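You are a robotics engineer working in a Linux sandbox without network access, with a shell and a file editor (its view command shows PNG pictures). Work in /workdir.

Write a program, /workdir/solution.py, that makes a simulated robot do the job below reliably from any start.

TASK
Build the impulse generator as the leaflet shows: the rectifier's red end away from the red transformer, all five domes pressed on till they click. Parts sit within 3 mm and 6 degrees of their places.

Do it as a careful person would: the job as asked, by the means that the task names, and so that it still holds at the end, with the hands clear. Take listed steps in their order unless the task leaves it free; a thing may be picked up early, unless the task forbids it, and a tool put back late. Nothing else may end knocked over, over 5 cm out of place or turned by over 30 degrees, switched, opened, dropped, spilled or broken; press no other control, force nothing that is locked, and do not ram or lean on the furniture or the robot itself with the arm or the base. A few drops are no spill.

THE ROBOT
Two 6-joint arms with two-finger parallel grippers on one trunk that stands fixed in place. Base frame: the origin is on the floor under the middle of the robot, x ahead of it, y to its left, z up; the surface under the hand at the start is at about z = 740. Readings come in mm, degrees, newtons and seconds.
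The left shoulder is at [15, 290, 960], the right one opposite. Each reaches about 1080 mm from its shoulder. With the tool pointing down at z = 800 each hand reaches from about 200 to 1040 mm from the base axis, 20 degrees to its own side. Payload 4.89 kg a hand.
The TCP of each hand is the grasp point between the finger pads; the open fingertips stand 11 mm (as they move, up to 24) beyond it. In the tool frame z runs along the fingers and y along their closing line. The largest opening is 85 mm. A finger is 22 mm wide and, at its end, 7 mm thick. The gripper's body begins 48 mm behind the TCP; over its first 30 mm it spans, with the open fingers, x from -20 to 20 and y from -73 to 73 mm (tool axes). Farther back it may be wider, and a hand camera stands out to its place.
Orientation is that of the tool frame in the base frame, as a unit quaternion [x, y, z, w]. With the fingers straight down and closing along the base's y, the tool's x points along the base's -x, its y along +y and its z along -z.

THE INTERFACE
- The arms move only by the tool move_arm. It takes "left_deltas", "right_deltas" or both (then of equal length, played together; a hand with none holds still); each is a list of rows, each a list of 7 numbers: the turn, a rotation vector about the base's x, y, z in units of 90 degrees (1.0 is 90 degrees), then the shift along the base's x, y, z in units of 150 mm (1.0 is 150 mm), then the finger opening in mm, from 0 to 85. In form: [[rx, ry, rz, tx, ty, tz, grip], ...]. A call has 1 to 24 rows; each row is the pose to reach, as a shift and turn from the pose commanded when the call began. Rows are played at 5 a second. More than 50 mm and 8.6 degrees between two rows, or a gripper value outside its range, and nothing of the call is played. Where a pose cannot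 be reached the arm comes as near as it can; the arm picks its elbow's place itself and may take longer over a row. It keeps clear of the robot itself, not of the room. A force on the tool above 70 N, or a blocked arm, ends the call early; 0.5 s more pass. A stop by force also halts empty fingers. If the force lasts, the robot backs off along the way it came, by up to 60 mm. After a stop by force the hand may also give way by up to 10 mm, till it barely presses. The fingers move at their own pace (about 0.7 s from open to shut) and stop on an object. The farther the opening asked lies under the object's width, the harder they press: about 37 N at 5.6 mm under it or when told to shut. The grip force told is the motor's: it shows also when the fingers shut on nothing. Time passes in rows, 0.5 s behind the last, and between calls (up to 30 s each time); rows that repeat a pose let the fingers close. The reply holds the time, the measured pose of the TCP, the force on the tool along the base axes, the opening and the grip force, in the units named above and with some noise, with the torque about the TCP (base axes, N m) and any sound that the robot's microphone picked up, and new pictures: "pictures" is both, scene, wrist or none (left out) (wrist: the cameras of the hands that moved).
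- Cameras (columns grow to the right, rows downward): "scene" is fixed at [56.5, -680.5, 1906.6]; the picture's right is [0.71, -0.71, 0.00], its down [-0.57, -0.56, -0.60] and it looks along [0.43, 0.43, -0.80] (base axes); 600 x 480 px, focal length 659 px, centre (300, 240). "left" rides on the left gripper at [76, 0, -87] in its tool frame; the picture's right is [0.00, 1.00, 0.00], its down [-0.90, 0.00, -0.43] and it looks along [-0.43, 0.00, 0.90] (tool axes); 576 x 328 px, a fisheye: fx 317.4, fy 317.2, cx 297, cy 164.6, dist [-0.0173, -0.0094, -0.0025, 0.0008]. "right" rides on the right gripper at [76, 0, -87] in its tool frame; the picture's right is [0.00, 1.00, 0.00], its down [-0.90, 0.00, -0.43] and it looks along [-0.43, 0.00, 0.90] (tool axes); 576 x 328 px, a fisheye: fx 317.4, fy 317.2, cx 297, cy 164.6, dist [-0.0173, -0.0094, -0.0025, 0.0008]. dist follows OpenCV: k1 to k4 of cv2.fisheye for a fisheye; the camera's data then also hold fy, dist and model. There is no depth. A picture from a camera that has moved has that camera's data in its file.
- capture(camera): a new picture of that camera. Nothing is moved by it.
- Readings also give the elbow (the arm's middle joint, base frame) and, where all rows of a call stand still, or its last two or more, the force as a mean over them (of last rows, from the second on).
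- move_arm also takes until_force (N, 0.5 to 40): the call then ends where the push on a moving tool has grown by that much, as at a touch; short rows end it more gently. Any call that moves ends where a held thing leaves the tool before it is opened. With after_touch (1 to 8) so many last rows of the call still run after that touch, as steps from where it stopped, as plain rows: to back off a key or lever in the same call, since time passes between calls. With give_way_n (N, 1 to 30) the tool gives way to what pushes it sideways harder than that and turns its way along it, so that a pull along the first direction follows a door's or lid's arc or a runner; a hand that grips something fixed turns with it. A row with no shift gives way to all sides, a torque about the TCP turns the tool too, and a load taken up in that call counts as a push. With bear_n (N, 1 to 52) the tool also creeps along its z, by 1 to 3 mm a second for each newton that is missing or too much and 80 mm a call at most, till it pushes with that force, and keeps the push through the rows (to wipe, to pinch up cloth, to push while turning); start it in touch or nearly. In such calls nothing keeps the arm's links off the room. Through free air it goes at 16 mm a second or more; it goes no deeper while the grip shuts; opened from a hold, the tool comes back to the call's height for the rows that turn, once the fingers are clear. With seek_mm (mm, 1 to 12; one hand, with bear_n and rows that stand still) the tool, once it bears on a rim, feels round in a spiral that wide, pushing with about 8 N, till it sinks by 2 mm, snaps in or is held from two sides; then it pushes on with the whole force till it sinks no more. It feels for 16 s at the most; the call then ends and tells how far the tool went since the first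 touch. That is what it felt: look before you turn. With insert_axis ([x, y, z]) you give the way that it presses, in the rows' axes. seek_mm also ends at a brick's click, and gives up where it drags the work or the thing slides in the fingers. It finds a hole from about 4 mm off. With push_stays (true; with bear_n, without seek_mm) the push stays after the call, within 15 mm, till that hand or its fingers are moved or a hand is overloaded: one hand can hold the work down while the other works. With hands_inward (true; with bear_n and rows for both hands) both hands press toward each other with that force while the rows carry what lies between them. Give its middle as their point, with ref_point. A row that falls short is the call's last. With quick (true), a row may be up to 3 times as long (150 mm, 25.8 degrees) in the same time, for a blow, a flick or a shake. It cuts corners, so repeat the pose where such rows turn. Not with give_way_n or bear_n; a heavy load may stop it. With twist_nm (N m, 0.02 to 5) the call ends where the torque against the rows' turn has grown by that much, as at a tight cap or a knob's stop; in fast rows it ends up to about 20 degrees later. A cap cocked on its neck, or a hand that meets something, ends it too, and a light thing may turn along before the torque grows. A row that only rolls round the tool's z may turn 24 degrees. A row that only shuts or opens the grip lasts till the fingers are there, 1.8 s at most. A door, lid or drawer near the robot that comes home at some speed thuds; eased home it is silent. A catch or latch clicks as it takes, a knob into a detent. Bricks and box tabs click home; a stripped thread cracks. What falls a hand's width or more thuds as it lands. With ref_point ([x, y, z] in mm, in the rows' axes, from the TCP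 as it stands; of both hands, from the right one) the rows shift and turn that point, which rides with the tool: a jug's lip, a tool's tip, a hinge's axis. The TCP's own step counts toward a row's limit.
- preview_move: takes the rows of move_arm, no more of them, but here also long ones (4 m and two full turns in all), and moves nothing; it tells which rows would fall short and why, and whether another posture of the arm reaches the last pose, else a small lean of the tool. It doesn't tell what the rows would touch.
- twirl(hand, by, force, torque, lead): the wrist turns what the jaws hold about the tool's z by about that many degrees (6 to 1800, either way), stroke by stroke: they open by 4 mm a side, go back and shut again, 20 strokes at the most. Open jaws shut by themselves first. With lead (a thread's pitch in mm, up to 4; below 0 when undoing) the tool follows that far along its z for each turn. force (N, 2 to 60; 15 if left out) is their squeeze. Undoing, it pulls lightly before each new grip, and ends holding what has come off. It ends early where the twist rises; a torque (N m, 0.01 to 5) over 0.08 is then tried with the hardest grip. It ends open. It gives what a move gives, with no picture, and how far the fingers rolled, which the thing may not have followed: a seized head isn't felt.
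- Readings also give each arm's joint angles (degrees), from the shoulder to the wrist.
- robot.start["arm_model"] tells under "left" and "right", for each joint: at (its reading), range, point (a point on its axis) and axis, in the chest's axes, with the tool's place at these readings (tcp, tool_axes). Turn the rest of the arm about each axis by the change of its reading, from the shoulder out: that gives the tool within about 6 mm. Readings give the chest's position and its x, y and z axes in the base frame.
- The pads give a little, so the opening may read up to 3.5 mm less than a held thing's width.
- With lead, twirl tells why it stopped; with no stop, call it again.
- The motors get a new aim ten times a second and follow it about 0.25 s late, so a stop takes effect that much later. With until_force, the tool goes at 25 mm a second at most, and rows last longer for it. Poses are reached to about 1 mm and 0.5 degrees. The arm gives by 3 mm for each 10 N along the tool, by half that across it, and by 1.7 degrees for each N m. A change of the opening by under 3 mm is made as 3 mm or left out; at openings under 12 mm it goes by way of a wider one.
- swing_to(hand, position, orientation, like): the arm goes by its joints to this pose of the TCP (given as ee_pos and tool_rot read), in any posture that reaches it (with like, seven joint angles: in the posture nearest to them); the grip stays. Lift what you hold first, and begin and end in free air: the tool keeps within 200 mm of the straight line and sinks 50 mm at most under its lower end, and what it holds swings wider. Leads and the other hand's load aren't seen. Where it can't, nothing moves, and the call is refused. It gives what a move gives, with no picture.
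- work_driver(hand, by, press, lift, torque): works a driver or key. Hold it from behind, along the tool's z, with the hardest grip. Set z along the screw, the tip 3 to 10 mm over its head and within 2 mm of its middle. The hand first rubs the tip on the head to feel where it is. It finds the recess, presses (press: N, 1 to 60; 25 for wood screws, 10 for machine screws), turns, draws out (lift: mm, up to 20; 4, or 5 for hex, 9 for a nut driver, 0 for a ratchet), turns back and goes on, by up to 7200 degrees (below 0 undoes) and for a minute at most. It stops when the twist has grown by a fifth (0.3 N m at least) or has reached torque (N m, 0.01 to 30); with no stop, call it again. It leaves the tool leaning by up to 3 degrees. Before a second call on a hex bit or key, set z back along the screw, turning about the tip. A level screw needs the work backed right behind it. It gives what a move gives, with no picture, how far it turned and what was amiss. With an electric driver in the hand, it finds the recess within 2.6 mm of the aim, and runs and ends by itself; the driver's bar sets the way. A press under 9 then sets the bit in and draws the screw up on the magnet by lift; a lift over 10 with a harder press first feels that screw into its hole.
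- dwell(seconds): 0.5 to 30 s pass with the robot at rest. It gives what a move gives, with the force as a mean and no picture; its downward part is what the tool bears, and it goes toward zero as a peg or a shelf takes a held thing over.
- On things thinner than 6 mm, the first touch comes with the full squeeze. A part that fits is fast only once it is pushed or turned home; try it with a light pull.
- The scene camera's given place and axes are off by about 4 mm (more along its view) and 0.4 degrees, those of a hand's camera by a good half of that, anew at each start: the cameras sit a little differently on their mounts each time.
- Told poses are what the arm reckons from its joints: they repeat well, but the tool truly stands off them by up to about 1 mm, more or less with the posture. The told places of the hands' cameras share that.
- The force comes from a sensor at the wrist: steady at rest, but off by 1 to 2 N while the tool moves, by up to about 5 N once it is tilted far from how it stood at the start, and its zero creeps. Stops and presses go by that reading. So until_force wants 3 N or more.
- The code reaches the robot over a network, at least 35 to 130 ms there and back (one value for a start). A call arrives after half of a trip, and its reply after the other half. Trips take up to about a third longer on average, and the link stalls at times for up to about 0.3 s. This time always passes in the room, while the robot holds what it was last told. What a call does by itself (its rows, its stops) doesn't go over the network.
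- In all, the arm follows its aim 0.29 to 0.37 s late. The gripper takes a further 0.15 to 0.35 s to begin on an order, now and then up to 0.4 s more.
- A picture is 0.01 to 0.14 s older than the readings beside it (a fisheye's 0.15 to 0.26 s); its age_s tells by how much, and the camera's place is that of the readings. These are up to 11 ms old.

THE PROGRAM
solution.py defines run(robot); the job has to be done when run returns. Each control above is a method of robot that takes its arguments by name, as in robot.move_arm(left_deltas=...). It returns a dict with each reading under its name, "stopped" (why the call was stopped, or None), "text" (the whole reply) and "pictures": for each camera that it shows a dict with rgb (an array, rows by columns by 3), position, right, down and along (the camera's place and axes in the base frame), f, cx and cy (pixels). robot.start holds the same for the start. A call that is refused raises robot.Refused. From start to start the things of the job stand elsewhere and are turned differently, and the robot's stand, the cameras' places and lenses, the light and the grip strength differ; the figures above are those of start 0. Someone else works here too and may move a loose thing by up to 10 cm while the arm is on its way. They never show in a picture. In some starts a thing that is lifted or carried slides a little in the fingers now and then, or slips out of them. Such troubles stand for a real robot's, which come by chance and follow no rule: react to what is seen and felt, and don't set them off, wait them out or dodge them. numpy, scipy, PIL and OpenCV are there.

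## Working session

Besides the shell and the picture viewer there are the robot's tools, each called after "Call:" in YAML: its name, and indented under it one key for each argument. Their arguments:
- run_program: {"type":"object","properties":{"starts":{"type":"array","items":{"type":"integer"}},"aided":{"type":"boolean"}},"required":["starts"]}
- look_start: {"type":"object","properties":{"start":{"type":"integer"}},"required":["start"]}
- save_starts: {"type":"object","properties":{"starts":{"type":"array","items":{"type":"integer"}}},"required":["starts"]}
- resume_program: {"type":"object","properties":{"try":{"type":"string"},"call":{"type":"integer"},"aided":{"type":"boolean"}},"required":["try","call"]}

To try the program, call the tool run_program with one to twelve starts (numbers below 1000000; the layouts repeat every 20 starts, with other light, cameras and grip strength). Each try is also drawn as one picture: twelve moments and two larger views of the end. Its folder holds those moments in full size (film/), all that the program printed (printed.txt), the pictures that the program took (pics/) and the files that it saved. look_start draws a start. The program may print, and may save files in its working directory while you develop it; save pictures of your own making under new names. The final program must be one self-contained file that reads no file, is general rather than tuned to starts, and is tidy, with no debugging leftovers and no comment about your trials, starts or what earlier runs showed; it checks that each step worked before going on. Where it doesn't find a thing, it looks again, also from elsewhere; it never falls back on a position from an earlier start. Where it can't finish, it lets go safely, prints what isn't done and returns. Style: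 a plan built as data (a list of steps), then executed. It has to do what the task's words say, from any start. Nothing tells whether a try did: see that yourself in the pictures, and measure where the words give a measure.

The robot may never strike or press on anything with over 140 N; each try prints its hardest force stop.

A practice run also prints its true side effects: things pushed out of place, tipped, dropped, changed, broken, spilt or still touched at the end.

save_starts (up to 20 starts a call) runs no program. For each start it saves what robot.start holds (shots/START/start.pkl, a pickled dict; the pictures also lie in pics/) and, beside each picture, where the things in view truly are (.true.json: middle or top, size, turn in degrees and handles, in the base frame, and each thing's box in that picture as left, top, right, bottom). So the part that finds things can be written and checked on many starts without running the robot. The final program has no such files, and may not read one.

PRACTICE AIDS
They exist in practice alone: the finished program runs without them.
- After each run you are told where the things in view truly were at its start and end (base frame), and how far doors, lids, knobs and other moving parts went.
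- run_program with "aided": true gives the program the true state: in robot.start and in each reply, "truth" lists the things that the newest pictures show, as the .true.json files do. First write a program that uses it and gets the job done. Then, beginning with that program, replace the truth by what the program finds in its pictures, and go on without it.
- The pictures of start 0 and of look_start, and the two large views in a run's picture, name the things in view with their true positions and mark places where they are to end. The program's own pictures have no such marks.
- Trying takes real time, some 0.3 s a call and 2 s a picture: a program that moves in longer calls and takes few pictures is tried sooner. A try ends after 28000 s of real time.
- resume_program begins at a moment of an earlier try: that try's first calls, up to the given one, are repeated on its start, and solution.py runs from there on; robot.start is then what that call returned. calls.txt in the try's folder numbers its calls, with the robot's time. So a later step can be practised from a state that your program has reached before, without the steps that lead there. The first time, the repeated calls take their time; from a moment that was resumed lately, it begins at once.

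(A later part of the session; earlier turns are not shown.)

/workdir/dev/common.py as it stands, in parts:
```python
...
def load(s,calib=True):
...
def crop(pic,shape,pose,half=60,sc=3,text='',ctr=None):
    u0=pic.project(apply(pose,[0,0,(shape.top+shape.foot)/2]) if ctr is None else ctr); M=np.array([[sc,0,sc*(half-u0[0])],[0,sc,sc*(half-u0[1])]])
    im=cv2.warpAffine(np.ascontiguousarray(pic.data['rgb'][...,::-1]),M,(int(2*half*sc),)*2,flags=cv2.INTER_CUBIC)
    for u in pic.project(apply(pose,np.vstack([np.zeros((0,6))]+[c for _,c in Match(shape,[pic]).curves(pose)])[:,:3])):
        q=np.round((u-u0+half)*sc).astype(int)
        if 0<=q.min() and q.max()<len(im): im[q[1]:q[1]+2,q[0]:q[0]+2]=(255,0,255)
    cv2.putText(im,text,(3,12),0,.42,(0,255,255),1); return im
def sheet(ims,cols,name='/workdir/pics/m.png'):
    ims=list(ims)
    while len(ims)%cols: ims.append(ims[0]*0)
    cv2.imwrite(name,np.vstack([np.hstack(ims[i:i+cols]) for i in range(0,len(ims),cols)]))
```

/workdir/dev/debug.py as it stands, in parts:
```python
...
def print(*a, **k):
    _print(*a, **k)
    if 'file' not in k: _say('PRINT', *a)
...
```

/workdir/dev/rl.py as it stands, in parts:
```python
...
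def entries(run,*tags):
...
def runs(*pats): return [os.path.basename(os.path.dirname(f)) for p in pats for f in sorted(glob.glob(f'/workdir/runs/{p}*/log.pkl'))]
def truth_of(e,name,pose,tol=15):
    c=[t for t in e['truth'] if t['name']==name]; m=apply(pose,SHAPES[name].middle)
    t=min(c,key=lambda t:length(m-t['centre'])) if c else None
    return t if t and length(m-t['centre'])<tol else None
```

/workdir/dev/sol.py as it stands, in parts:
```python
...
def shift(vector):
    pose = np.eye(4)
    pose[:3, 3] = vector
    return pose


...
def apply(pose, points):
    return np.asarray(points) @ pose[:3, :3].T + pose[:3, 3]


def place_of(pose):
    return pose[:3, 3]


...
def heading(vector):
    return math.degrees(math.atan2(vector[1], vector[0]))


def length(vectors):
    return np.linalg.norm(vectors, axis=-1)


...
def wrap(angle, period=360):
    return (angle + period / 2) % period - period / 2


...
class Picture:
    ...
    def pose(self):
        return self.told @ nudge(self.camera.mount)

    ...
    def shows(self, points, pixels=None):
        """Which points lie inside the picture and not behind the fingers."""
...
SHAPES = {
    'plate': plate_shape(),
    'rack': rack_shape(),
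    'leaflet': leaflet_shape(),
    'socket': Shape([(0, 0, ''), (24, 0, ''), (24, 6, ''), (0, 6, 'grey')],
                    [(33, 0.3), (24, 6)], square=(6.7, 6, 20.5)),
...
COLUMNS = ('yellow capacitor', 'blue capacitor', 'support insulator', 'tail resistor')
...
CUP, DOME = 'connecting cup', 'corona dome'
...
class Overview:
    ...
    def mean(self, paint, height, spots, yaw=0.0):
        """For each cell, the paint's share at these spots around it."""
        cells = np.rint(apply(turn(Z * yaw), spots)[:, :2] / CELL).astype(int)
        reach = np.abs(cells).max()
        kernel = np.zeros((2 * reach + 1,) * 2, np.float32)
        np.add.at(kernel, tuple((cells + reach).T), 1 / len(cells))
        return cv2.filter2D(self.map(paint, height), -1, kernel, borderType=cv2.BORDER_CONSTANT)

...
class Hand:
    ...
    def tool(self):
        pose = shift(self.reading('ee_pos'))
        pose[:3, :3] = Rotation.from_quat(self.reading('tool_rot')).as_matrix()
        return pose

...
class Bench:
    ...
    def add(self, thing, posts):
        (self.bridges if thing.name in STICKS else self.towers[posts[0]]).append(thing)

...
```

```bash
cd /workdir && cat dev/debug.py dev/mk.sh dev/ev.sh dev/rl.py dev/ov.py dev/pv.py dev/t_hold.py dev/common.py; ls runs
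```

```text
# ================= development only
import pickle, time, traceback
_S = dict(robot=None, truth={}, log=[], calls=0, t=0.0, pics=0, ims=[])
_out = open('log.txt', 'w')
def _say(*a):
    print(f"[{_S['calls']} {_S['t']:.0f}s]", *a, file=_out, flush=True)
_print = print
def print(*a, **k):
    _print(*a, **k)
    if 'file' not in k: _say('PRINT', *a)
class _Robot:
    def __init__(s, r): s.r = r; s.start = r.start; s.Refused = r.Refused
    def __getattr__(s, name):
        def call(**k):
            rep = getattr(s.r, name)(**k); _S['calls'] += 1; _S['t'] = rep.get('time_s', _S['t'])
            t = rep.get('truth')
            if t: _S['truth'] = t['things'] if isinstance(t, dict) else t
            txt = rep['text']
            odd = [l for l in txt.splitlines() if l.startswith('heard') or 'out of reach' in l]
            if odd or (rep.get('stopped') and 'until_force' not in k): _say('   !', rep.get('stopped'), *odd)
            if rep.get('stopped') and 'until_force' in k and 'grown' not in str(rep.get('stopped')) and _S.get('st') != str(rep['stopped'])[:12]:
                _S['st'] = str(rep['stopped'])[:12]; _say('   stop text:', rep['stopped'])
            return rep
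        return call
def _err(name, pose):
    c = [t for t in _S['truth'] if t['name'] == name]
    if not c: return ''
    m = apply(pose, SHAPES[name].middle); t = min(c, key=lambda t: length(m - t['centre']))
    yaw = wrap(heading(pose[:3, 2]) - t['yaw'], 180) if name in STICKS else wrap(heading(pose[:3, 0]) - t['yaw'], 90) * (name != DOME)
    tilt = math.degrees(math.asin(abs(pose[2, 2]))) if name in STICKS else math.degrees(math.acos(min(1, pose[2, 2])))
    return f"err {(m - t['centre']).round(1)} yaw {yaw:.1f} tilt {tilt:.1f}/{t['tilt']}"
def _crop(pic, things, text, half=130, sc=1.5):
    u0 = pic.project(np.mean([t.middle for t in things], 0)); M = np.array([[sc, 0, sc * (half - u0[0])], [0, sc, sc * (half - u0[1])]])
    im = cv2.warpAffine(np.ascontiguousarray(pic.data['rgb'][..., ::-1]), M, (int(2 * half * sc),) * 2, flags=cv2.INTER_CUBIC)
    for k, t in enumerate(things):
        for _, c in Match(t.shape, [pic], [o for o in things if o is not t and o.name != 'socket']).curves(t.pose):
            for u in pic.project(apply(t.pose, c[:, :3])):
                q = np.round((u - u0 + half) * sc).astype(int)
                if 0 <= q.min() and q.max() < len(im): im[q[1], q[0]] = (255, 0, 255) if k == 0 else (0, 0, 255)
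    cv2.putText(im, f"{_S['calls']} {text}", (3, 12), 0, .42, (0, 255, 255), 1)
    cv2.imwrite(f"ov_{_S['calls']:04d}_{text.split()[0]}.jpg", im, [1, 92])
def _keep(tag, pics, **k):
    _S['log'].append(dict(tag=tag, call=_S['calls'], truth=_S['truth'], pics=[dict(n=p.n, side=p.side, data={a: b for a, b in p.data.items() if a != 'rgb'}, tool=p.tool, opening=p.opening, mount=p.camera.mount.copy(), gains=p.camera.gains) for p in pics], **k))
def _wrap(cls, name):
    def deco(f):
        old = getattr(cls, name)
        setattr(cls, name, lambda *a, **k: f(old, *a, **k))
    return deco
def _tp(tool):
    yaw, off = yaw_and_swing(tool); return f"{place_of(tool).round(1)} yaw {yaw:.0f} off {length(off):.0f}"
@_wrap(Hand, 'look')
def _(old, h, *g):
    p = old(h, *g); p.n = _S['calls']; p.side = h.side; return p
@_wrap(Hand, 'feel')
def _(old, h, goal, force, step):
    r = old(h, goal, force, step)
    if r: _say(f"   touch {(place_of(h.tool) - place_of(goal)).round(1)} from goal, F {h.reading('wrist_force')} open {h.opening}")
    return r
@_wrap(Builder, 'take_stock')
def _(old, b, pics):
    t0 = time.process_time(); old(b, pics)
    _keep('stock', pics, loose=[(t.name, t.pose) for t in b.bench.loose], built=[(t.name, t.pose) for t in b.bench.built], fixed={k: getattr(b.bench, k) and getattr(b.bench, k).pose for k in ('plate', 'leaflet', 'rack')}, table=b.bench.table)
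    _say(f"stock {len(b.bench.loose)}/{b.bench.wanted.total()} cpu {time.process_time() - t0:.0f} plate {place_of(b.bench.plate.pose).round(1)}", [(t.name[:5], *t.middle.round().astype(int).tolist()) for t in b.bench.loose])
@_wrap(Builder, 'look_closely')
def _(old, b, t, pics):
    before = t.pose
    try: old(b, t, pics)
    finally:
        _keep('close', pics, name=t.name, before=before, pose=t.pose)
        _say(f"  close {t.name} {t.middle.round(1)} moved {length(place_of(t.pose) - place_of(before)):.1f} like {b.bench.match(t, pics).likeness(t.pose):.2f}", _err(t.name, t.pose))
        _crop(pics[-1], [t], 'close ' + t.name, 65, 3)
@_wrap(Builder, 'pick')
def _(old, b, t, goals):
    h = old(b, t, goals)
    _say(f"  picked {t.name} by {h.side} {_tp(h.tool)} open {h.opening} hold {place_of(h.hold).round(1)}" if h else f"  no grip for {t.name}")
    return h
@_wrap(Builder, 'check_hold')
def _(old, b, h, pic):
    before = h.hold
    try: return old(b, h, pic)
    finally:
        d = h.hold @ inverse(before); now = pic.tool @ h.hold; m = Match(h.load.shape, [pic])
        _keep('hold', [pic], name=h.load.name, before=before, hold=h.hold)
        _say(f"  hold {h.load.name} shift {(apply(h.hold, h.load.shape.middle) - apply(before, h.load.shape.middle)).round(1)} turn {rotation_vector(d).round(1)} like {m.likeness(now):.2f} open {h.opening}", _err(h.load.name, now), '| before', _err(h.load.name, pic.tool @ before))
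        _S['pic'] = pic
        _crop(pic, [Thing(h.load.name, now)], 'hold ' + h.load.name)
@_wrap(Builder, 'lower')
def _(old, b, h, tool):
    r = old(b, h, tool); _say(f"  lower {h.load.name} -> {r} at {_tp(tool)} part {apply(tool @ h.hold, h.load.shape.middle).round(1)}"); return r
@_wrap(Builder, 'sits')
def _(old, b, step, pics):
    bases = b.bench.bases(step.posts); seat = seat_on(step.part, bases); r = old(b, step, pics)
    t = (b.bench.bridges if step.part in STICKS else b.bench.towers[step.posts[0]])[-1] if r else Thing(step.part, seat)
    _keep('sits', pics, name=step.part, seat=seat, pose=t.pose, ok=r, bases=[(x.name, x.pose) for x in bases], built=[(x.name, x.pose) for x in b.bench.built])
    _say(f"  sits {r} off seat {(place_of(t.pose) - place_of(seat)).round(1)} like {Match(t.shape, pics).likeness(t.pose):.2f}", _err(t.name, t.pose))
    _crop(pics[-1], [t], 'sits ' + t.name, 100, 2); return r
@_wrap(Builder, 'carry_out')
def _(old, b, step):
    _say('STEP', step, f'cpu {time.process_time():.0f}'); return old(b, step)
_run = run
def run(robot):
    try: _run(_Robot(robot))
    except Exception: print(traceback.format_exc()[-1500:])
    finally:
        _say('END', f'cpu {time.process_time():.0f}'); pickle.dump(_S['log'], open('log.pkl', 'wb')); _print('calls', _S['calls'], 'time', _S['t'])
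#!/bin/bash
cd /workdir; cat src/*.py > solution.py; [ "$1" = final ] || cat dev/debug.py >> solution.py
python -c "import ast;ast.parse(open('solution.py').read())" && python -m pyflakes solution.py 2>/dev/null | grep -v "redefinition of unused '_'"; true
#!/bin/bash
# events of note in the runs that match
for d in /workdir/runs/$1*; do [ -f $d/log.pkl ] || continue; echo "== $(basename $d) $(tail -1 $d/log.txt)"; python - $d/log.txt <<'P'
import sys,re
for l in open(sys.argv[1]):
    l=l.rstrip(); show='PRINT' in l or '-> False' in l or 'no grip' in l or ('!' in l and 'snap' not in l) or 'NOTE' in l
    m=re.search(r'moved ([\d.]+) like ([\d.]+)',l); show|=bool(m and (float(m[1])>6 or float(m[2])<.45))
    m=re.search(r'hold .* shift \[(.*?)\] turn \[(.*?)\] like ([\d.]+)',l); show|=bool(m and (max(abs(float(x)) for x in m[1].split())>2.3 or max(abs(float(x)) for x in m[2].split())>5 or float(m[3])<.45))
    m=re.search(r'sits (\w+).* like ([\d.]+)',l); show|=bool(m and m[1]=='True' and float(m[2])<.4)
    m=re.search(r'stock (\d+)/(\d+)',l); show|=bool(m and m[1]!=m[2])
    if show and 'is built' not in l: print(l[:215] if 'stock' not in l else l[:40])
P
done
from common import *
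def files(run):
    caps=[int(l.split()[0]) for l in open(f'/workdir/runs/{run}/calls.txt') if l.split()[-1]=='capture']
    fs=sorted((f for f in glob.glob(f'/workdir/runs/{run}/pics/*.png') if '/000_' not in f),key=lambda f:int(os.path.basename(f).split('_')[0]))
    return dict(zip(caps,fs))
def entries(run,*tags):
    F=files(run)
    for e in pickle.load(open(f'/workdir/runs/{run}/log.pkl','rb')):
        if tags and e['tag'] not in tags: continue
        ps=[]
        for p in e['pics']:
            c=Camera(); c.mount=p['mount']; c.gains=p['gains']
            ps.append(Picture(dict(p['data'],rgb=np.ascontiguousarray(cv2.imread(F[p['n']])[...,::-1])),c,p['tool'],p['opening']))
        e['pics']=ps; e['run']=run; yield e
def runs(*pats): return [os.path.basename(os.path.dirname(f)) for p in pats for f in sorted(glob.glob(f'/workdir/runs/{p}*/log.pkl'))]
def truth_of(e,name,pose,tol=15):
    c=[t for t in e['truth'] if t['name']==name]; m=apply(pose,SHAPES[name].middle)
    t=min(c,key=lambda t:length(m-t['centre'])) if c else None
    return t if t and length(m-t['centre'])<tol else None
import sys,glob,cv2,numpy as np
# usage: ov.py cols run:pattern ...
ims=[]
for a in sys.argv[2:]:
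    r,pat=a.split(':')
    for p in pat.split(','):
        p=f'{int(p):04d}*' if p.isdigit() else '*'+p+'*'
        ims+=[cv2.resize(cv2.imread(f),(390,390)) for f in sorted(glob.glob(f'/workdir/runs/{r}/ov_{p}'))]
c=int(sys.argv[1])
while len(ims)%c: ims.append(ims[0]*0)
cv2.imwrite('/workdir/pics/m.png',np.vstack([np.hstack(ims[i:i+c]) for i in range(0,len(ims),c)]))
from rl import *
F=files(sys.argv[1]); a,b=map(int,sys.argv[2].split('-'))
ims=[]
for n,f in F.items():
    if a<=n<=b: im=cv2.imread(f); cv2.putText(im,str(n),(3,14),0,.5,(0,255,255),1); ims.append(im)
sheet(ims[:12],3)
from rl import *
class H: pass
b=Builder.__new__(Builder)
for r in runs(*sys.argv[1].split(',')):
    for e in entries(r,'hold'):
        h=H(); h.load=Thing(e['name'],np.eye(4)); h.hold=e['before']; pic=e['pics'][0]
        try: sl=b.check_hold(h,pic)
        except Setback as x: print(r,e['call'],x); continue
        mid=h.load.shape.middle; t=truth_of(e,e['name'],pic.tool@h.hold); m=Match(h.load.shape,[pic])
        er=lambda hold: (pic.tool[:3,:3].T@(apply(pic.tool@hold,mid)-t['centre'])).round(1) if t else None
        if sl or len(sys.argv)>2 or (t and length(er(h.hold))>1.8): print(r,e['call'],e['name'][:8],sl,'shift',(apply(h.hold,mid)-apply(e['before'],mid)).round(1),'turn',rotation_vector(h.hold@inverse(e['before'])).round(1),'err',er(h.hold),'before',er(e['before']),m.edge_scores(pic.tool@h.hold).round(2),m.edge_scores(pic.tool@e['before']).round(2))
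import sys,glob,pickle,os,time,types
import numpy as np, cv2
src=''.join(open(f).read() for f in sorted(glob.glob('/workdir/src/*.py')))
if open('/workdir/dev/sol.py').read()!=src: open('/workdir/dev/sol.py','w').write(src)
os.environ['OMP_NUM_THREADS']='1'; cv2.setNumThreads(1); np.set_printoptions(suppress=True,linewidth=200)
sys.path.insert(0,'/workdir/dev')
from sol import *
def load(s,calib=True):
    f=[x for x in glob.glob(f'/workdir/runs/00[678]_start{s}/data.pkl')][0]
    d=pickle.load(open(f,'rb')); cams={k:Camera() for k in('left','right')}
    for e in d['log']: e['pic']=Picture(e['data'],cams[e['side']],e['tool'],e['opening'])
    for k,c in cams.items(): c.balance([e['pic'] for e in d['log'] if e['side']==k and e['tag']=='survey'])
    d['cams']=cams; d['survey']=[e['pic'] for e in d['log'] if e['tag']=='survey']
    if calib:
        c=pickle.load(open('/workdir/dev/calib.pkl','rb'))[s]
        d['plate']=c['plate']
        for k in cams: cams[k].mount=c[k]
    return d
def true_pose(t):
    c=np.array(t['centre'],float)
    if t['size'][0]>90:
        return shift(c)@turn(Z*t['yaw'])@turn(Y*90)
    return shift((c[0],c[1],740))@turn(Z*t['yaw'])
def crop(pic,shape,pose,half=60,sc=3,text='',ctr=None):
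    u0=pic.project(apply(pose,[0,0,(shape.top+shape.foot)/2]) if ctr is None else ctr); M=np.array([[sc,0,sc*(half-u0[0])],[0,sc,sc*(half-u0[1])]])
    im=cv2.warpAffine(np.ascontiguousarray(pic.data['rgb'][...,::-1]),M,(int(2*half*sc),)*2,flags=cv2.INTER_CUBIC)
    for u in pic.project(apply(pose,np.vstack([np.zeros((0,6))]+[c for _,c in Match(shape,[pic]).curves(pose)])[:,:3])):
        q=np.round((u-u0+half)*sc).astype(int)
        if 0<=q.min() and q.max()<len(im): im[q[1]:q[1]+2,q[0]:q[0]+2]=(255,0,255)
    cv2.putText(im,text,(3,12),0,.42,(0,255,255),1); return im
def sheet(ims,cols,name='/workdir/pics/m.png'):
    ims=list(ims)
    while len(ims)%cols: ims.append(ims[0]*0)
    cv2.imwrite(name,np.vstack([np.hstack(ims[i:i+cols]) for i in range(0,len(ims),cols)]))
002_start1
003_start4
004_start4
005_start4
006_start0
007_start1
007_start10
007_start11
007_start2
007_start3
007_start5
007_start6
007_start7
007_start8
007_start9
008_start12
008_start13
008_start14
008_start15
008_start16
008_start17
008_start18
008_start19
008_start4
009_start1
009_start13
009_start4
010_start20
010_start22
010_start23
010_start25
010_start26
010_start27
010_start28
010_start29
010_start30
010_start31
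010_start32
010_start34
```

```bash
cd /workdir && for s in 23 25 27 28; do echo "== $s"; awk '/STEP/{blk=""} {blk=blk"\n"$0} /-> False/{bad=1} /sits/{if(bad)print blk; bad=0}' runs/010_start$s/log.txt | cut -c1-230; done
```

```text
== 23

[93 197s] STEP fit the blue capacitor at blue cpu 174
[95 203s]   close blue capacitor [579.6 249.2 787. ] moved 0.3 like 0.51 err [0.6 0.2 0. ] yaw -5.8 tilt 0.0/0
[99 212s]   picked blue capacitor by right [580.  249.5 815.2] yaw 60 off 0 open 36.0 hold [ 0.4 -0.  75.2]
[102 219s]   hold blue capacitor shift [-0.5  0.3 -0.2] turn [ 0.   0.  -2.7] like 0.77 open 36.0 err [0.6 0.2 0.5] yaw -2.4 tilt 0.1/0 | before err [-0.   0.   0.3] yaw -5.1 tilt 0.1/0
[105 224s]    touch [ 0.6  0.2 18.3] from goal, F [-0.1 -0.7  1. ] open 36.0
[106 226s]   lower blue capacitor -> False at [ 595.  -245.4  835. ] yaw -16 off 0 part [ 595.1 -245.1  807. ]
[108 229s]   hold blue capacitor shift [ 0.3  0.1 -0.1] turn [ 0.   0.  -1.4] like 0.75 open 36.0 err [0.8 0.1 0.5] yaw -1.6 tilt 0.2/0 | before err [ 1.1 -0.   0.4] yaw -3.0 tilt 0.2/0
[111 236s]    touch [-0.1 -0.   6.3] from goal, F [-0.2  0.   1.2] open 36.0
[112 237s]   lower blue capacitor -> True at [ 596.4 -245.7  834.9] yaw -17 off 0 part [ 596.3 -245.2  807. ]
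[115 242s]   sits True off seat [ 0.4 -0.2  0. ] like 0.47 err [ 0.5 -0.4  0. ] yaw 2.4 tilt 0.0/0

[192 422s] STEP fit the connecting cup at white cpu 189
[195 431s]   close connecting cup [457.6 274.7 757. ] moved 0.5 like 0.62 err [-0.4 -0.3  0. ] yaw 0.5 tilt 0.0/0
[199 442s]   picked connecting cup by left [457.5 274.8 768.3] yaw 10 off 0 open 41.5 hold [-0.1 -0.  28.3]
[202 449s]   hold connecting cup shift [-0.3 -0.  -0. ] turn [ 0.  -0.  -2.1] like 0.64 open 41.5 err [ 0.5 -0.2  0.6] yaw 2.2 tilt 0.3/0 | before err [0.3 0.1 0.6] yaw 0.1 tilt 0.3/0
[205 455s]    touch [ 0.5 -0.1 13.5] from goal, F [0.4 0.3 1.2] open 41.5
[206 457s]   lower connecting cup -> False at [ 489.9 -245.2  872.9] yaw -61 off 0 part [ 490.1 -245.5  861.6]
[208 459s]   hold connecting cup shift [-0.3  0.1 -0.1] turn [-0.  -0.   0.3] like 0.68 open 41.5 err [ 0.5 -0.1  0.2] yaw 1.9 tilt 0.2/0 | before err [0.3 0.1 0.1] yaw 2.2 tilt 0.2/0
[211 465s]    touch [ 0.1 -0.1 13.8] from goal, F [-0.3 -0.1  0.7] open 41.5
[212 467s]   lower connecting cup -> False at [ 491.  -245.2  872.8] yaw -60 off 0 part [ 491.5 -245.7  861.6]
[214 470s]   hold connecting cup shift [ 0.1  0.1 -0. ] turn [ 0.  0. -0.] like 0.69 open 41.5 err [ 0.6 -0.7  0.4] yaw 2.0 tilt 0.2/0 | before err [ 0.6 -0.8  0.4] yaw 1.9 tilt 0.2/0
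[217 476s]    touch [ 0.9  0.2 13.6] from goal, F [ 0.8 -0.2  1.1] open 41.5
[218 478s]   lower connecting cup -> False at [ 488.8 -245.4  872.8] yaw -60 off 0 part [ 489.3 -245.7  861.6]
[220 480s]   hold connecting cup shift [-0.1 -0.5 -0. ] turn [ 0.  0. -0.] like 0.68 open 41.5 err [ 0.7 -0.   0.7] yaw 2.4 tilt 0.4/0 | before err [1.  0.3 0.6] yaw 2.4 tilt 0.4/0
[223 487s]    touch [ 0.  -0.7 13.5] from goal, F [-0.1 -0.7  1.2] open 41.5
[224 488s]   lower connecting cup -> False at [ 490.3 -244.1  872.7] yaw -60 off 0 part [ 490.4 -244.8  861.6]
[226 490s]   hold connecting cup shift [0.4 0.1 0. ] turn [ 0.  -0.  -0.2] like 0.65 open 41.5 err [0.8 0.1 1. ] yaw 2.6 tilt 0.3/0 | before err [ 0.9 -0.3  1. ] yaw 2.4 tilt 0.3/0
[229 497s]    touch [-0.3  0.2 13.8] from goal, F [ 0.7 -0.3 -0.1] open 41.5
[230 498s]   lower connecting cup -> False at [ 490.2 -246.4  872.7] yaw -60 off 0 part [ 490.2 -246.7  861.6]
[232 500s]   hold connecting cup shift [-0.1  0.5 -0. ] turn [-0.   0.   0.1] like 0.69 open 41.5 err [ 0.5 -0.1  0.8] yaw 2.5 tilt 0.3/0 | before err [ 0.1 -0.2  0.8] yaw 2.6 tilt 0.3/0
[235 508s]    touch [-0.1  0.3  6.6] from goal, F [-0.1 -0.4  1.7] open 41.5
[236 509s]   lower connecting cup -> True at [ 489.7 -245.3  872.7] yaw -57 off 0 part [ 490.2 -245.5  861.6]
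[239 513s]   sits True off seat [ 0.1 -0.2  0. ] like 0.69 err [ 0.3 -0.7 -0.4] yaw 1.3 tilt 0.0/0
== 25

[41 74s] STEP fit the support insulator at brown cpu 36
[45 82s]   close rectifier stick [652.5 -60.7 759.4] moved 1.6 like 0.74 err [-0.5  0.3  0.4] yaw 0.7 tilt 20.8/20
[49 107s]   picked rectifier stick by right [655.5 -60.2 778.5] yaw 17 off 9 open 17.2 hold [ 0.   0.  19.4]
[51 114s]   hold rectifier stick shift [-1.   1.   0.1] turn [ 0. -0.  0.] like 0.48 open 17.2 err [1.7 0.3 1. ] yaw 0.1 tilt 0.1/1 | before err [ 0.3 -0.   0.8] yaw 0.1 tilt 0.1/1
[54 122s]    stop text: stopped in row 9 (right hand): the force on the tool changed by as much as was asked; the commanded pose now lies on the row's line, as far along as the tool got
[54 122s]    touch [-0.4  0.2  7.2] from goal, F [ 0.8  0.6 -0.1] open 17.2
[55 123s]   lower rectifier stick -> True at [ 505.8 -456.4  767.8] yaw -30 off 12 part [ 510.6 -458.   749. ]
[62 146s]   close green resistor [ 519.2 -234.6  763. ] moved 1.0 like 0.65 err [0.2 0.4 0. ] yaw 0.7 tilt 0.0/16
[66 158s]   picked green resistor by right [ 519.1 -234.4  780. ] yaw -19 off 0 open 18.0 hold [-0.1  0.  17. ]
[68 164s]   hold green resistor shift [-1.   0.3  0. ] turn [-0. -0. -0.] like 0.45 open 18.0 err [ 0.6 -0.2 -0. ] yaw -0.8 tilt 0.1/15 | before err [-0.5 -0.   0. ] yaw -0.8 tilt 0.1/15
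[71 171s]    touch [0.5 0.3 6. ] from goal, F [0.5 0.5 0.8] open 18.0
[72 172s]   lower green resistor -> True at [ 723.3 -469.7  766. ] yaw -30 off 0 part [ 724.4 -470.   749. ]
[78 186s]   close support insulator [464.8 179.  787. ] moved 0.5 like 0.50 err [-0.2  0.   0. ] yaw -5.2 tilt 0.0/0
[82 195s]   picked support insulator by right [464.9 178.5 815.1] yaw 60 off 0 open 38.0 hold [-0.5 -0.  75.1]
[84 200s]   hold support insulator shift [-0.8  0.7 -0.2] turn [ 0.  -0.  -0.8] like 0.73 open 38.0 err [0.6 0.9 0.2] yaw -4.4 tilt 0.1/0 | before err [-0.2  0.2 -0. ] yaw -5.1 tilt 0.1/0
[87 206s]    touch [ 0.3  0.5 18.7] from goal, F [1.  0.6 0.2] open 38.0
[88 207s]   lower support insulator -> False at [594.2 -90.3 834.9] yaw 0 off 0 part [595.4 -89.6 807. ]
[90 211s]   hold support insulator shift [ 0.2  0.  -0.1] turn [ 0.  -0.  -0.2] like 0.73 open 38.0 err [0.5 0.4 0.3] yaw -3.7 tilt 0.1/0 | before err [0.7 0.4 0.2] yaw -4.0 tilt 0.1/0
[93 217s]    touch [-0.4  0.7 18.7] from goal, F [0.2 0.1 0.1] open 38.0
[94 219s]   lower support insulator -> False at [595.5 -90.4 834.8] yaw 0 off 0 part [596.5 -89.6 807. ]
[96 222s]   hold support insulator shift [-0.3  0.1 -0.2] turn [-0.  -0.   0.1] like 0.75 open 38.0 err [ 0.8  0.3 -0. ] yaw -3.8 tilt 0.1/0 | before err [ 0.5  0.2 -0.2] yaw -3.7 tilt 0.1/0
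[99 229s]    touch [ 1.2  0.1 18.8] from goal, F [ 1.5  0.5 -0.2] open 38.0
[100 230s]   lower support insulator -> False at [593.  -90.5 834.6] yaw 0 off 0 part [594.3 -89.6 807. ]
[102 234s]   hold support insulator shift [ 0.7 -0.2 -0.1] turn [-0.  -0.   0.2] like 0.73 open 38.0 err [ 0.6  0.4 -0. ] yaw -4.4 tilt 0.2/0 | before err [ 1.4  0.6 -0.1] yaw -4.2 tilt 0.2/0
[105 240s]    touch [-0.3 -0.4 19.1] from goal, F [ 0.3 -0.2 -0.4] open 38.0
[106 241s]   lower support insulator -> False at [594.9 -89.3 834.5] yaw 1 off 0 part [595.4 -88.6 807. ]
[108 245s]   hold support insulator shift [ 0.3 -0.  -0.1] turn [ 0.   0.  -0.3] like 0.72 open 38.0 err [0.2 0.3 0. ] yaw -3.7 tilt 0.3/0 | before err [ 0.5  0.4 -0. ] yaw -4.0 tilt 0.3/0
[111 251s]    touch [-0.5  0.8 18.9] from goal, F [ 0.1  1.2 -1. ] open 38.0
[112 252s]   lower support insulator -> False at [595.  -91.5 834.5] yaw 0 off 0 part [595.3 -90.8 807. ]
[114 256s]   hold support insulator shift [-0.6 -0.2 -0.1] turn [ 0.  -0.  -1.1] like 0.72 open 38.0 err [0.8 0.6 0.3] yaw -3.1 tilt 0.2/0 | before err [0.2 0.8 0.2] yaw -4.2 tilt 0.2/0
[117 262s]    touch [-0.1  0.2 19.2] from goal, F [ 0.4  0.3 -0.1] open 38.0
[118 263s]   lower support insulator -> False at [594.6 -90.3 834.4] yaw 2 off 0 part [595.4 -89.9 807. ]
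[120 267s]   hold support insulator shift [ 0.3  0.5 -0.1] turn [ 0.  -0.  -0.3] like 0.73 open 38.0 err [0.1 1.1 1. ] yaw -2.6 tilt 0.0/0 | before err [0.3 0.6 0.9] yaw -2.9 tilt 0.0/0
[123 274s]    touch [-0.1  0.2  6.6] from goal, F [ 1.   0.6 -0.3] open 38.0
[124 275s]   lower support insulator -> True at [594.7 -90.7 834.3] yaw -4 off 0 part [595.4 -89.8 807. ]
[127 280s]   sits True off seat [0.2 0.  0. ] like 0.45 err [0.5 1.2 0. ] yaw -1.0 tilt 0.0/0

[224 510s] STEP fit the connecting cup at white cpu 143
[227 522s]   close connecting cup [544.9 185.4 757. ] moved 0.3 like 0.69 err [-0.1  0.4  0. ] yaw 0.9 tilt 0.0/0
[231 534s]   picked connecting cup by right [544.6 186.3 768.3] yaw 30 off 0 open 41.5 hold [ 0.1  0.  28.3]
[233 540s]   hold connecting cup shift [-0.5  0.7 -0.1] turn [ 0.  0. -0.] like 0.73 open 41.5 err [0.4 0.8 0.2] yaw 0.8 tilt 0.1/0 | before err [ 0.2 -0.1  0.1] yaw 0.8 tilt 0.1/0
[236 546s]    touch [-0.4  0.3 13.2] from goal, F [0.  0.2 1.2] open 41.5
[237 547s]   lower connecting cup -> False at [ 490.7 -195.2  872.8] yaw 28 off 0 part [ 490.6 -194.5  861.6]
[239 549s]   hold connecting cup shift [ 0.2  0.1 -0.1] turn [ 0.  -0.  -1.4] like 0.73 open 41.5 err [-0.   0.8 -0.3] yaw 2.8 tilt 0.1/0 | before err [ 0.2  0.8 -0.4] yaw 1.4 tilt 0.1/0
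[242 556s]    touch [-0.2  0.3 13.9] from goal, F [-0.6  0.5  0.8] open 41.5
[243 558s]   lower connecting cup -> False at [ 491.8 -195.   872.7] yaw 27 off 0 part [ 491.6 -194.3  861.6]
[245 560s]   hold connecting cup shift [ 0.  -0.1  0. ] turn [-0.  -0.   0.4] like 0.73 open 41.5 err [ 0.7  1.4 -0.2] yaw 1.4 tilt 0.3/0 | before err [ 0.7  1.4 -0.2] yaw 1.8 tilt 0.3/0
[248 567s]    touch [ 0.7  0.2 13.4] from goal, F [-0.3  0.4  1. ] open 41.5
[249 569s]   lower connecting cup -> False at [ 489.7 -195.   872.7] yaw 28 off 0 part [ 489.4 -194.3  861.6]
[251 571s]   hold connecting cup shift [ 0.1  0.1 -0. ] turn [ 0.  -0.  -0.8] like 0.73 open 41.5 err [0.5 0.7 0.5] yaw 3.2 tilt 0.2/0 | before err [0.7 0.6 0.5] yaw 2.4 tilt 0.2/0
[254 577s]    touch [ 0.2 -0.1 13.6] from goal, F [-0.4 -0.2  0.7] open 41.5
[255 581s]   lower connecting cup -> False at [ 490.7 -194.   872.7] yaw 27 off 0 part [ 490.3 -193.2  861.6]
[257 583s]   hold connecting cup shift [-0.4 -0.5 -0. ] turn [-0.  -0.   0.5] like 0.72 open 41.5 err [ 0.5  1.  -0.1] yaw 2.1 tilt 0.1/0 | before err [-0.1  1.2 -0.1] yaw 2.6 tilt 0.1/0
[260 589s]    touch [ 0.4  0.4 13.6] from goal, F [-0.8  0.4  1.2] open 41.5
[261 591s]   lower connecting cup -> False at [ 490.3 -196.1  872.7] yaw 28 off 0 part [ 490.5 -195.6  861.6]
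[263 593s]   hold connecting cup shift [ 0.1  0.2 -0. ] turn [ 0.  -0.  -0.5] like 0.73 open 41.5 err [ 0.3  1.7 -0.3] yaw 3.1 tilt 0.1/0 | before err [ 0.5  1.5 -0.4] yaw 2.6 tilt 0.1/0
[266 600s]    touch [-0.2 -0.3  6.6] from goal, F [-0.1  0.   1.4] open 41.5
[267 601s]   lower connecting cup -> True at [ 490.5 -194.8  872.6] yaw 31 off 0 part [ 490.5 -194.1  861.6]
[270 606s]   sits True off seat [ 0.3 -0.3  0. ] like 0.69 err [ 0.8  0.5 -0.4] yaw 0.7 tilt 0.0/0
== 27

[109 249s] STEP fit the tail resistor at white cpu 134
[111 255s]   close tail resistor [575.9 469.5 787. ] moved 0.4 like 0.83 err [0.9 0.5 0. ] yaw -2.2 tilt 0.0/0
[115 264s]   picked tail resistor by left [575.8 469.2 815.1] yaw 20 off 0 open 33.1 hold [-0.   0.  75.1]
[118 271s]   hold tail resistor shift [-0.1  0.1 -0.2] turn [ 0.  -0.   0.8] like 0.79 open 33.1 err [ 1.1 -0.7 -0. ] yaw -2.8 tilt 0.2/0 | before err [ 1.  -0.7 -0.2] yaw -2.0 tilt 0.2/0
[121 277s]    touch [ 0.2 -0.6 18.8] from goal, F [ 0.6 -0.7 -0.7] open 33.1
[122 278s]   lower tail resistor -> False at [540.1 -44.9 834.9] yaw -43 off 0 part [540.4 -45.  807. ]
[124 282s]   hold tail resistor shift [-0.2  0.4 -0.1] turn [0.  0.  0.1] like 0.77 open 33.1 err [ 1.2 -0.3  0.6] yaw -2.9 tilt 0.1/0 | before err [ 0.8 -0.5  0.5] yaw -2.9 tilt 0.1/0
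[127 288s]    touch [ 0.2 -0.2 18.7] from goal, F [ 0.  -1.  -0.4] open 33.1
[128 289s]   lower tail resistor -> False at [540.8 -45.1 834.8] yaw -43 off 0 part [541.4 -45.  807. ]
[130 292s]   hold tail resistor shift [ 0.5 -0.4 -0.2] turn [-0.   0.  -0.5] like 0.78 open 33.1 err [0.5 0.2 0.2] yaw -2.5 tilt 0.2/0 | before err [1.2 0.2 0.1] yaw -3.1 tilt 0.2/0
[133 299s]    touch [ 0.8 -0.1  6.4] from goal, F [ 0.6 -0.8  0.6] open 33.1
[134 300s]   lower tail resistor -> True at [539.2 -45.  834.7] yaw -43 off 0 part [539.1 -44.9 807. ]
[137 305s]   sits True off seat [ 0.1 -0.4  0. ] like 0.74 err [ 0.3 -0.3  0. ] yaw -0.8 tilt 0.0/0
== 28

[47 135s] STEP fit the support insulator at brown cpu 145
[51 176s]   close green resistor [ 557.1 -205.9  763. ] moved 1.0 like 0.59 err [0.1 0.1 0. ] yaw 0.0 tilt 0.0/0
[56 190s]   picked green resistor by right [ 575.5 -204.   779.7] yaw 5 off 0 open 17.2 hold [18.6  0.  16.6]
[58 196s]   hold green resistor shift [-1.   0.2  0.3] turn [ 0. -0.  0.] like 0.59 open 17.2 err [ 0.9 -0.5 -0.3] yaw -0.0 tilt 0.2/0 | before err [-0.1 -0.2  0. ] yaw -0.0 tilt 0.2/0
[61 203s]    stop text: stopped in row 10 (right hand): the force on the tool changed by as much as was asked; the commanded pose now lies on the row's line, as far along as the tool got
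[61 203s]    touch [0.3 0.2 5.7] from goal, F [ 0.8 -0.7 -0.2] open 17.2
[62 204s]   lower green resistor -> True at [ 738.2 -518.   766. ] yaw -30 off 0 part [ 723.1 -509.2  749. ]
[68 218s]   close support insulator [807.9 218.  787. ] moved 0.8 like 0.51 err [-0.1  0.   0. ] yaw -0.9 tilt 0.0/0
[72 228s]   picked support insulator by left [808.  218.  815.6] yaw -10 off 0 open 38.0 hold [ 0.4 -0.  75.6]
[74 233s]   hold support insulator shift [-1.4 -1.4  0. ] turn [-0.  -0.  -0.8] like 0.73 open 38.0 err [ 0.7 -1.2 -0.1] yaw -0.2 tilt 0.2/0 | before err [ 0.6  0.8 -0.1] yaw -1.0 tilt 0.2/0
[77 239s]    touch [ 0.2 -0.8 18.5] from goal, F [ 0.4  0.5 -2. ] open 38.0
[78 241s]   lower support insulator -> False at [ 644.4 -138.2  835.6] yaw -43 off 0 part [ 644.4 -140.1  807. ]
[80 244s]   hold support insulator shift [ 0.7  0.5 -0. ] turn [-0.  -0.  -0.6] like 0.76 open 38.0 err [ 0.5 -0.9 -0.5] yaw 0.5 tilt 0.2/1 | before err [ 0.6 -1.7 -0.5] yaw -0.1 tilt 0.2/1
[83 250s]    touch [-0.6 -0.9 17.6] from goal, F [-0.3  0.  -1.7] open 38.0
[84 252s]   lower support insulator -> False at [ 646.  -139.   835.6] yaw -44 off 0 part [ 645.7 -140.   807. ]
[86 255s]   hold support insulator shift [ 0.5  0.  -0.1] turn [ 0.  -0.   0.2] like 0.78 open 38.0 err [ 0.2 -0.5 -0.1] yaw 0.9 tilt 0.2/1 | before err [ 0.5 -0.9 -0.3] yaw 1.0 tilt 0.2/1
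[89 262s]    touch [ 0.8 -0.3  6.2] from goal, F [1.7 0.8 0.4] open 38.0
[90 263s]   lower support insulator -> True at [ 644.  -139.1  835.4] yaw -44 off 0 part [ 643.4 -139.8  807. ]
[93 268s]   sits True off seat [ 0.3 -0.7  0. ] like 0.46 err [-0.2 -0.4  0. ] yaw -0.3 tilt 0.0/0
```

```bash
cd /workdir && cat runs/010_start22/printed.txt; ls runs/010_start22; tail -3 runs/010_start22/log.txt | cut -c1-200; tail -3 runs/010_start22/calls.txt; free -m; nproc
```

```text
log.txt
pics
printed.txt
solution.py
               total        used        free      shared  buff/cache   available
Mem:            3984         344        3564          13         298        3639
Swap:              0           0           0
2tail: cannot open 'runs/010_start22/calls.txt' for reading: No such file or directory
```

```bash
cd /workdir/dev && cat > t_yaw.py <<'E'
from rl import *
rows=[]
for r in runs(*sys.argv[1].split(',')):
    for e in pickle.load(open(f'/workdir/runs/{r}/log.pkl','rb')):
        if e['tag']=='stock': pl=e['fixed']['plate']; continue
        if e['name'] not in (*COLUMNS,CUP): continue
        p=e['pics'][-1]; pose=e['pose'] if 'pose' in e else p['tool']@e['hold']
        t=truth_of(e,e['name'],pose,5)
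        if not t or t['tilt']>3: continue
        eye=np.array(p['data']['position']); rel=wrap(t['yaw']-heading(eye-place_of(pose)),90)
        rows.append((e['name'][:5],e['tag'],rel,wrap(heading(pose[:3,0])-t['yaw'],90),wrap(t['yaw']-heading(pl[:3,0]),90),r))
import collections
for n in sorted({r[0] for r in rows}):
    for tag in('close','hold','sits'):
        a=sorted((r[2],r[3]) for r in rows if r[0]==n and r[1]==tag); a=np.array(a)
        print(n,tag,len(a),'rms %.1f'%np.sqrt((a[:,1]**2).mean()),' '.join(f'{x:.0f}:{y:+.1f}' for x,y in a[::max(1,len(a)//14)]))
    print('  seated true yaw vs plate',[round(r[4],1) for r in rows if r[0]==n and r[1]=='sits'])
E
python t_yaw.py 009,010
```

```text
blue  close 9 rms 3.0 -10:-0.0 -3:-5.6 10:-0.3 11:+1.6 20:-5.8 21:+1.4 29:-2.4 32:-1.5 45:+1.4
blue  hold 10 rms 1.3 -41:+0.4 -11:-0.6 -7:-0.4 10:+0.6 10:-2.0 19:-2.4 19:-1.6 21:+1.5 29:-0.7 32:-1.2
blue  sits 9 rms 1.7 -41:-0.4 -11:-0.9 -8:+0.5 10:-2.5 11:-2.5 19:+2.4 21:-2.0 29:+0.9 32:-1.5
  seated true yaw vs plate [0.0, -0.0, 1.0, 0.0, 1.0, 2.0, 1.0, -2.0, -0.0]
conne close 40 rms 0.9 -41:-0.0 -36:+0.0 -34:-0.0 -32:-0.5 -30:+0.7 -23:+0.2 -20:-1.2 -16:-0.9 -3:+0.1 -2:-0.3 5:-0.5 6:+1.7 8:-1.5 10:-1.2 15:-0.3 21:+1.6 23:+0.5 27:-1.7 33:+1.0 35:-0.9
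conne hold 51 rms 1.6 -40:+2.8 -35:+1.6 -35:+3.1 -35:+2.6 -34:+1.4 -34:+1.9 -29:+2.7 -21:+0.7 -16:-0.0 -3:+0.1 5:-0.6 7:+0.2 10:-0.8 15:-0.4 23:+0.8 27:-1.6 34:-1.3
conne sits 40 rms 1.5 -39:+1.5 -36:-3.4 -35:+1.3 -33:+1.3 -28:-2.3 -22:+0.0 -21:+0.4 -16:+1.0 -3:-1.8 -2:+2.7 5:+1.1 6:-0.2 6:-0.4 10:-0.5 14:-0.5 21:-0.4 23:-2.0 27:-2.7 33:-0.8 34:-2.6
  seated true yaw vs plate [2.0, 0.0, -2.0, -1.0, 0.0, -0.0, -5.0, 1.0, -1.0, -3.0, -0.0, 2.0, 1.0, -1.0, 4.0, 0.0, 1.0, -1.0, -2.0, 2.0, 0.0, -1.0, 4.0, -1.0, -2.0, 0.0, -3.0, 1.0, -4.0, -4.0, -0.0, 1.0, 1.0, -0.0, -4.0, -1.0, -0.0, -3.0, -1.0, -2.0]
suppo close 9 rms 2.5 -28:-0.7 -10:+3.0 4:-5.2 7:-1.4 8:-3.0 15:+1.1 32:-2.2 43:-0.9 45:+2.0
suppo hold 17 rms 2.5 -27:-1.3 -9:+0.6 4:-3.1 4:-4.4 4:-2.6 4:-3.8 4:-3.7 4:-3.7 5:-4.4 9:-0.6 10:-1.1 16:+0.8 32:-1.5 43:+0.9 44:+0.5 44:-0.2 45:+0.6
suppo sits 9 rms 1.7 -45:-0.9 -27:-1.9 -9:+3.4 4:-1.0 8:+0.2 9:-1.6 15:-2.4 31:+0.3 44:-0.3
  seated true yaw vs plate [0.0, -2.0, -1.0, 1.0, 1.0, 0.0, -0.0, -0.0, 1.0]
tail  close 9 rms 2.1 -44:-2.2 -33:+1.4 -29:+1.1 -15:-2.1 -9:-3.5 -4:-2.0 22:-0.5 38:-1.9 40:-2.5
tail  hold 10 rms 1.6 -45:-2.8 -45:-2.9 -45:-2.5 -33:+1.0 -29:+1.4 -16:+0.3 -10:+0.1 -5:+0.3 22:-0.5 38:+0.3
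tail  sits 8 rms 2.3 -45:-0.8 -32:-1.0 -29:-5.3 -15:-3.0 -10:-0.9 -4:-0.3 22:+0.4 38:-1.9
  seated true yaw vs plate [0.0, -1.0, -0.0, 0.0, 0.0, -1.0, 2.0, -0.0]
yello close 8 rms 1.3 -32:+2.1 -25:-0.9 -10:+0.3 -6:-0.6 3:+1.9 6:-0.4 38:-2.1 43:-0.4
yello hold 8 rms 1.0 -32:+0.1 -25:+0.9 -10:+1.5 -7:+0.2 4:+1.3 6:-1.7 38:-1.1 42:-0.0
yello sits 8 rms 1.6 -32:+1.0 -24:+0.0 -10:-0.3 -8:-2.0 4:-2.1 6:+2.6 38:-1.6 42:+0.4
  seated true yaw vs plate [0.0, -1.0, 1.0, -1.0, 1.0, -1.0, -1.0, -0.0]
```

```bash
cd /workdir/dev && cat > v12.py <<'E'
from rl import *
ims=[]
for r,calls in (('010_start25',(78,84,127)),('010_start23',(95,102,115)),('010_start27',(111,118,137)),('010_start28',(68,74,93))):
    for e in entries(r,'close','hold','sits'):
        if e['call'] in calls:
            p=e['pics'][-1]; pose=e['pose'] if 'pose' in e else p.tool@e['hold']; t=truth_of(e,e['name'],pose,5)
            ctr=apply(pose,(0,0,88)); half=int(24*317/length(place_of(p.pose)-ctr))
            im=crop(p,SHAPES[e['name']],pose,half,150/half,f"{r[-2:]} {e['tag']} {wrap(heading(pose[:3,0])-t['yaw'],90):.1f}",ctr)
            ims.append(cv2.resize(im,(300,300)))
sheet([ims[i] for i in (0,3,6,9,1,4,7,10,2,5,8,11)],4)
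E
python v12.py
```

```text
(no output)
```

View /workdir/pics/m.png

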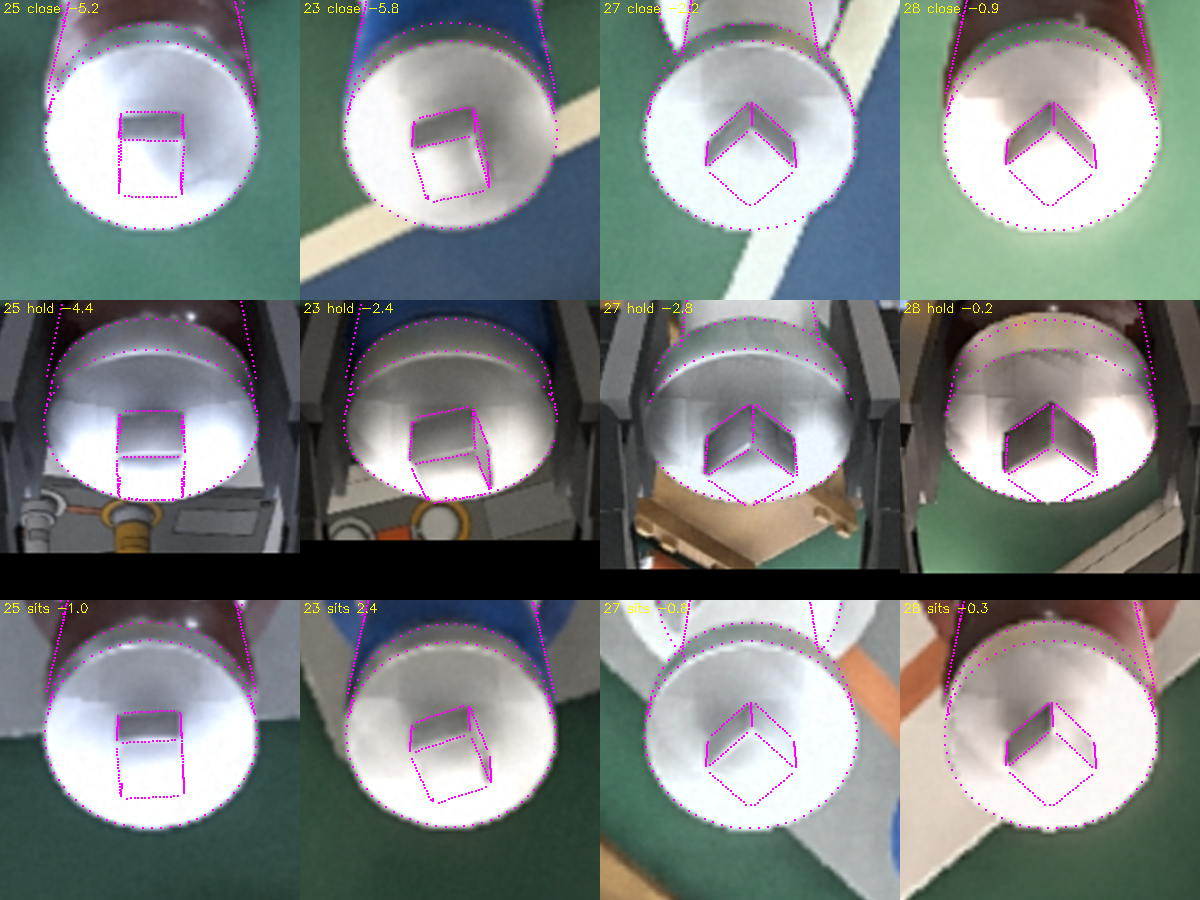

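```bash
cd /workdir/dev && cat > v13.py <<'E'
from rl import *
ims=[]
for r,a,b,name in (('009_start1',300,420,DOME),('010_start31',133,200,'tail resistor')):
    L=[e for e in entries(r) if a<=e['call']<=b]
    seen=set()
    for e in L:
        for t in e['truth']:
            if t['name']==name and t['tilt']>30 and (r,str(t['centre'])) not in seen: seen.add((r,str(t['centre']))); print(r,e['call'],t); c=np.array(t['centre'],float)
    ps={id(p):p for e in L for p in e['pics']}.values()
    ps=sorted((p for p in ps if p.shows(c[None])[0]),key=lambda p:length(place_of(p.pose)-c))
    for p in ps[:4]:
        half=int(60*317/length(place_of(p.pose)-c)); ims.append(cv2.resize(crop(p,SHAPES[name],shift((0,0,-999)),half,150/half,'',c),(300,300)))
sheet(ims,4)
E
python v13.py
```

```text
Traceback (most recent call last):
  File "/workdir/dev/v13.py", line 10, in <module>
    ps=sorted((p for p in ps if p.shows(c[None])[0]),key=lambda p:length(place_of(p.pose)-c))
  File "/workdir/dev/v13.py", line 10, in <genexpr>
    ps=sorted((p for p in ps if p.shows(c[None])[0]),key=lambda p:length(place_of(p.pose)-c))
                                        ^
NameError: name 'c' is not defined
```

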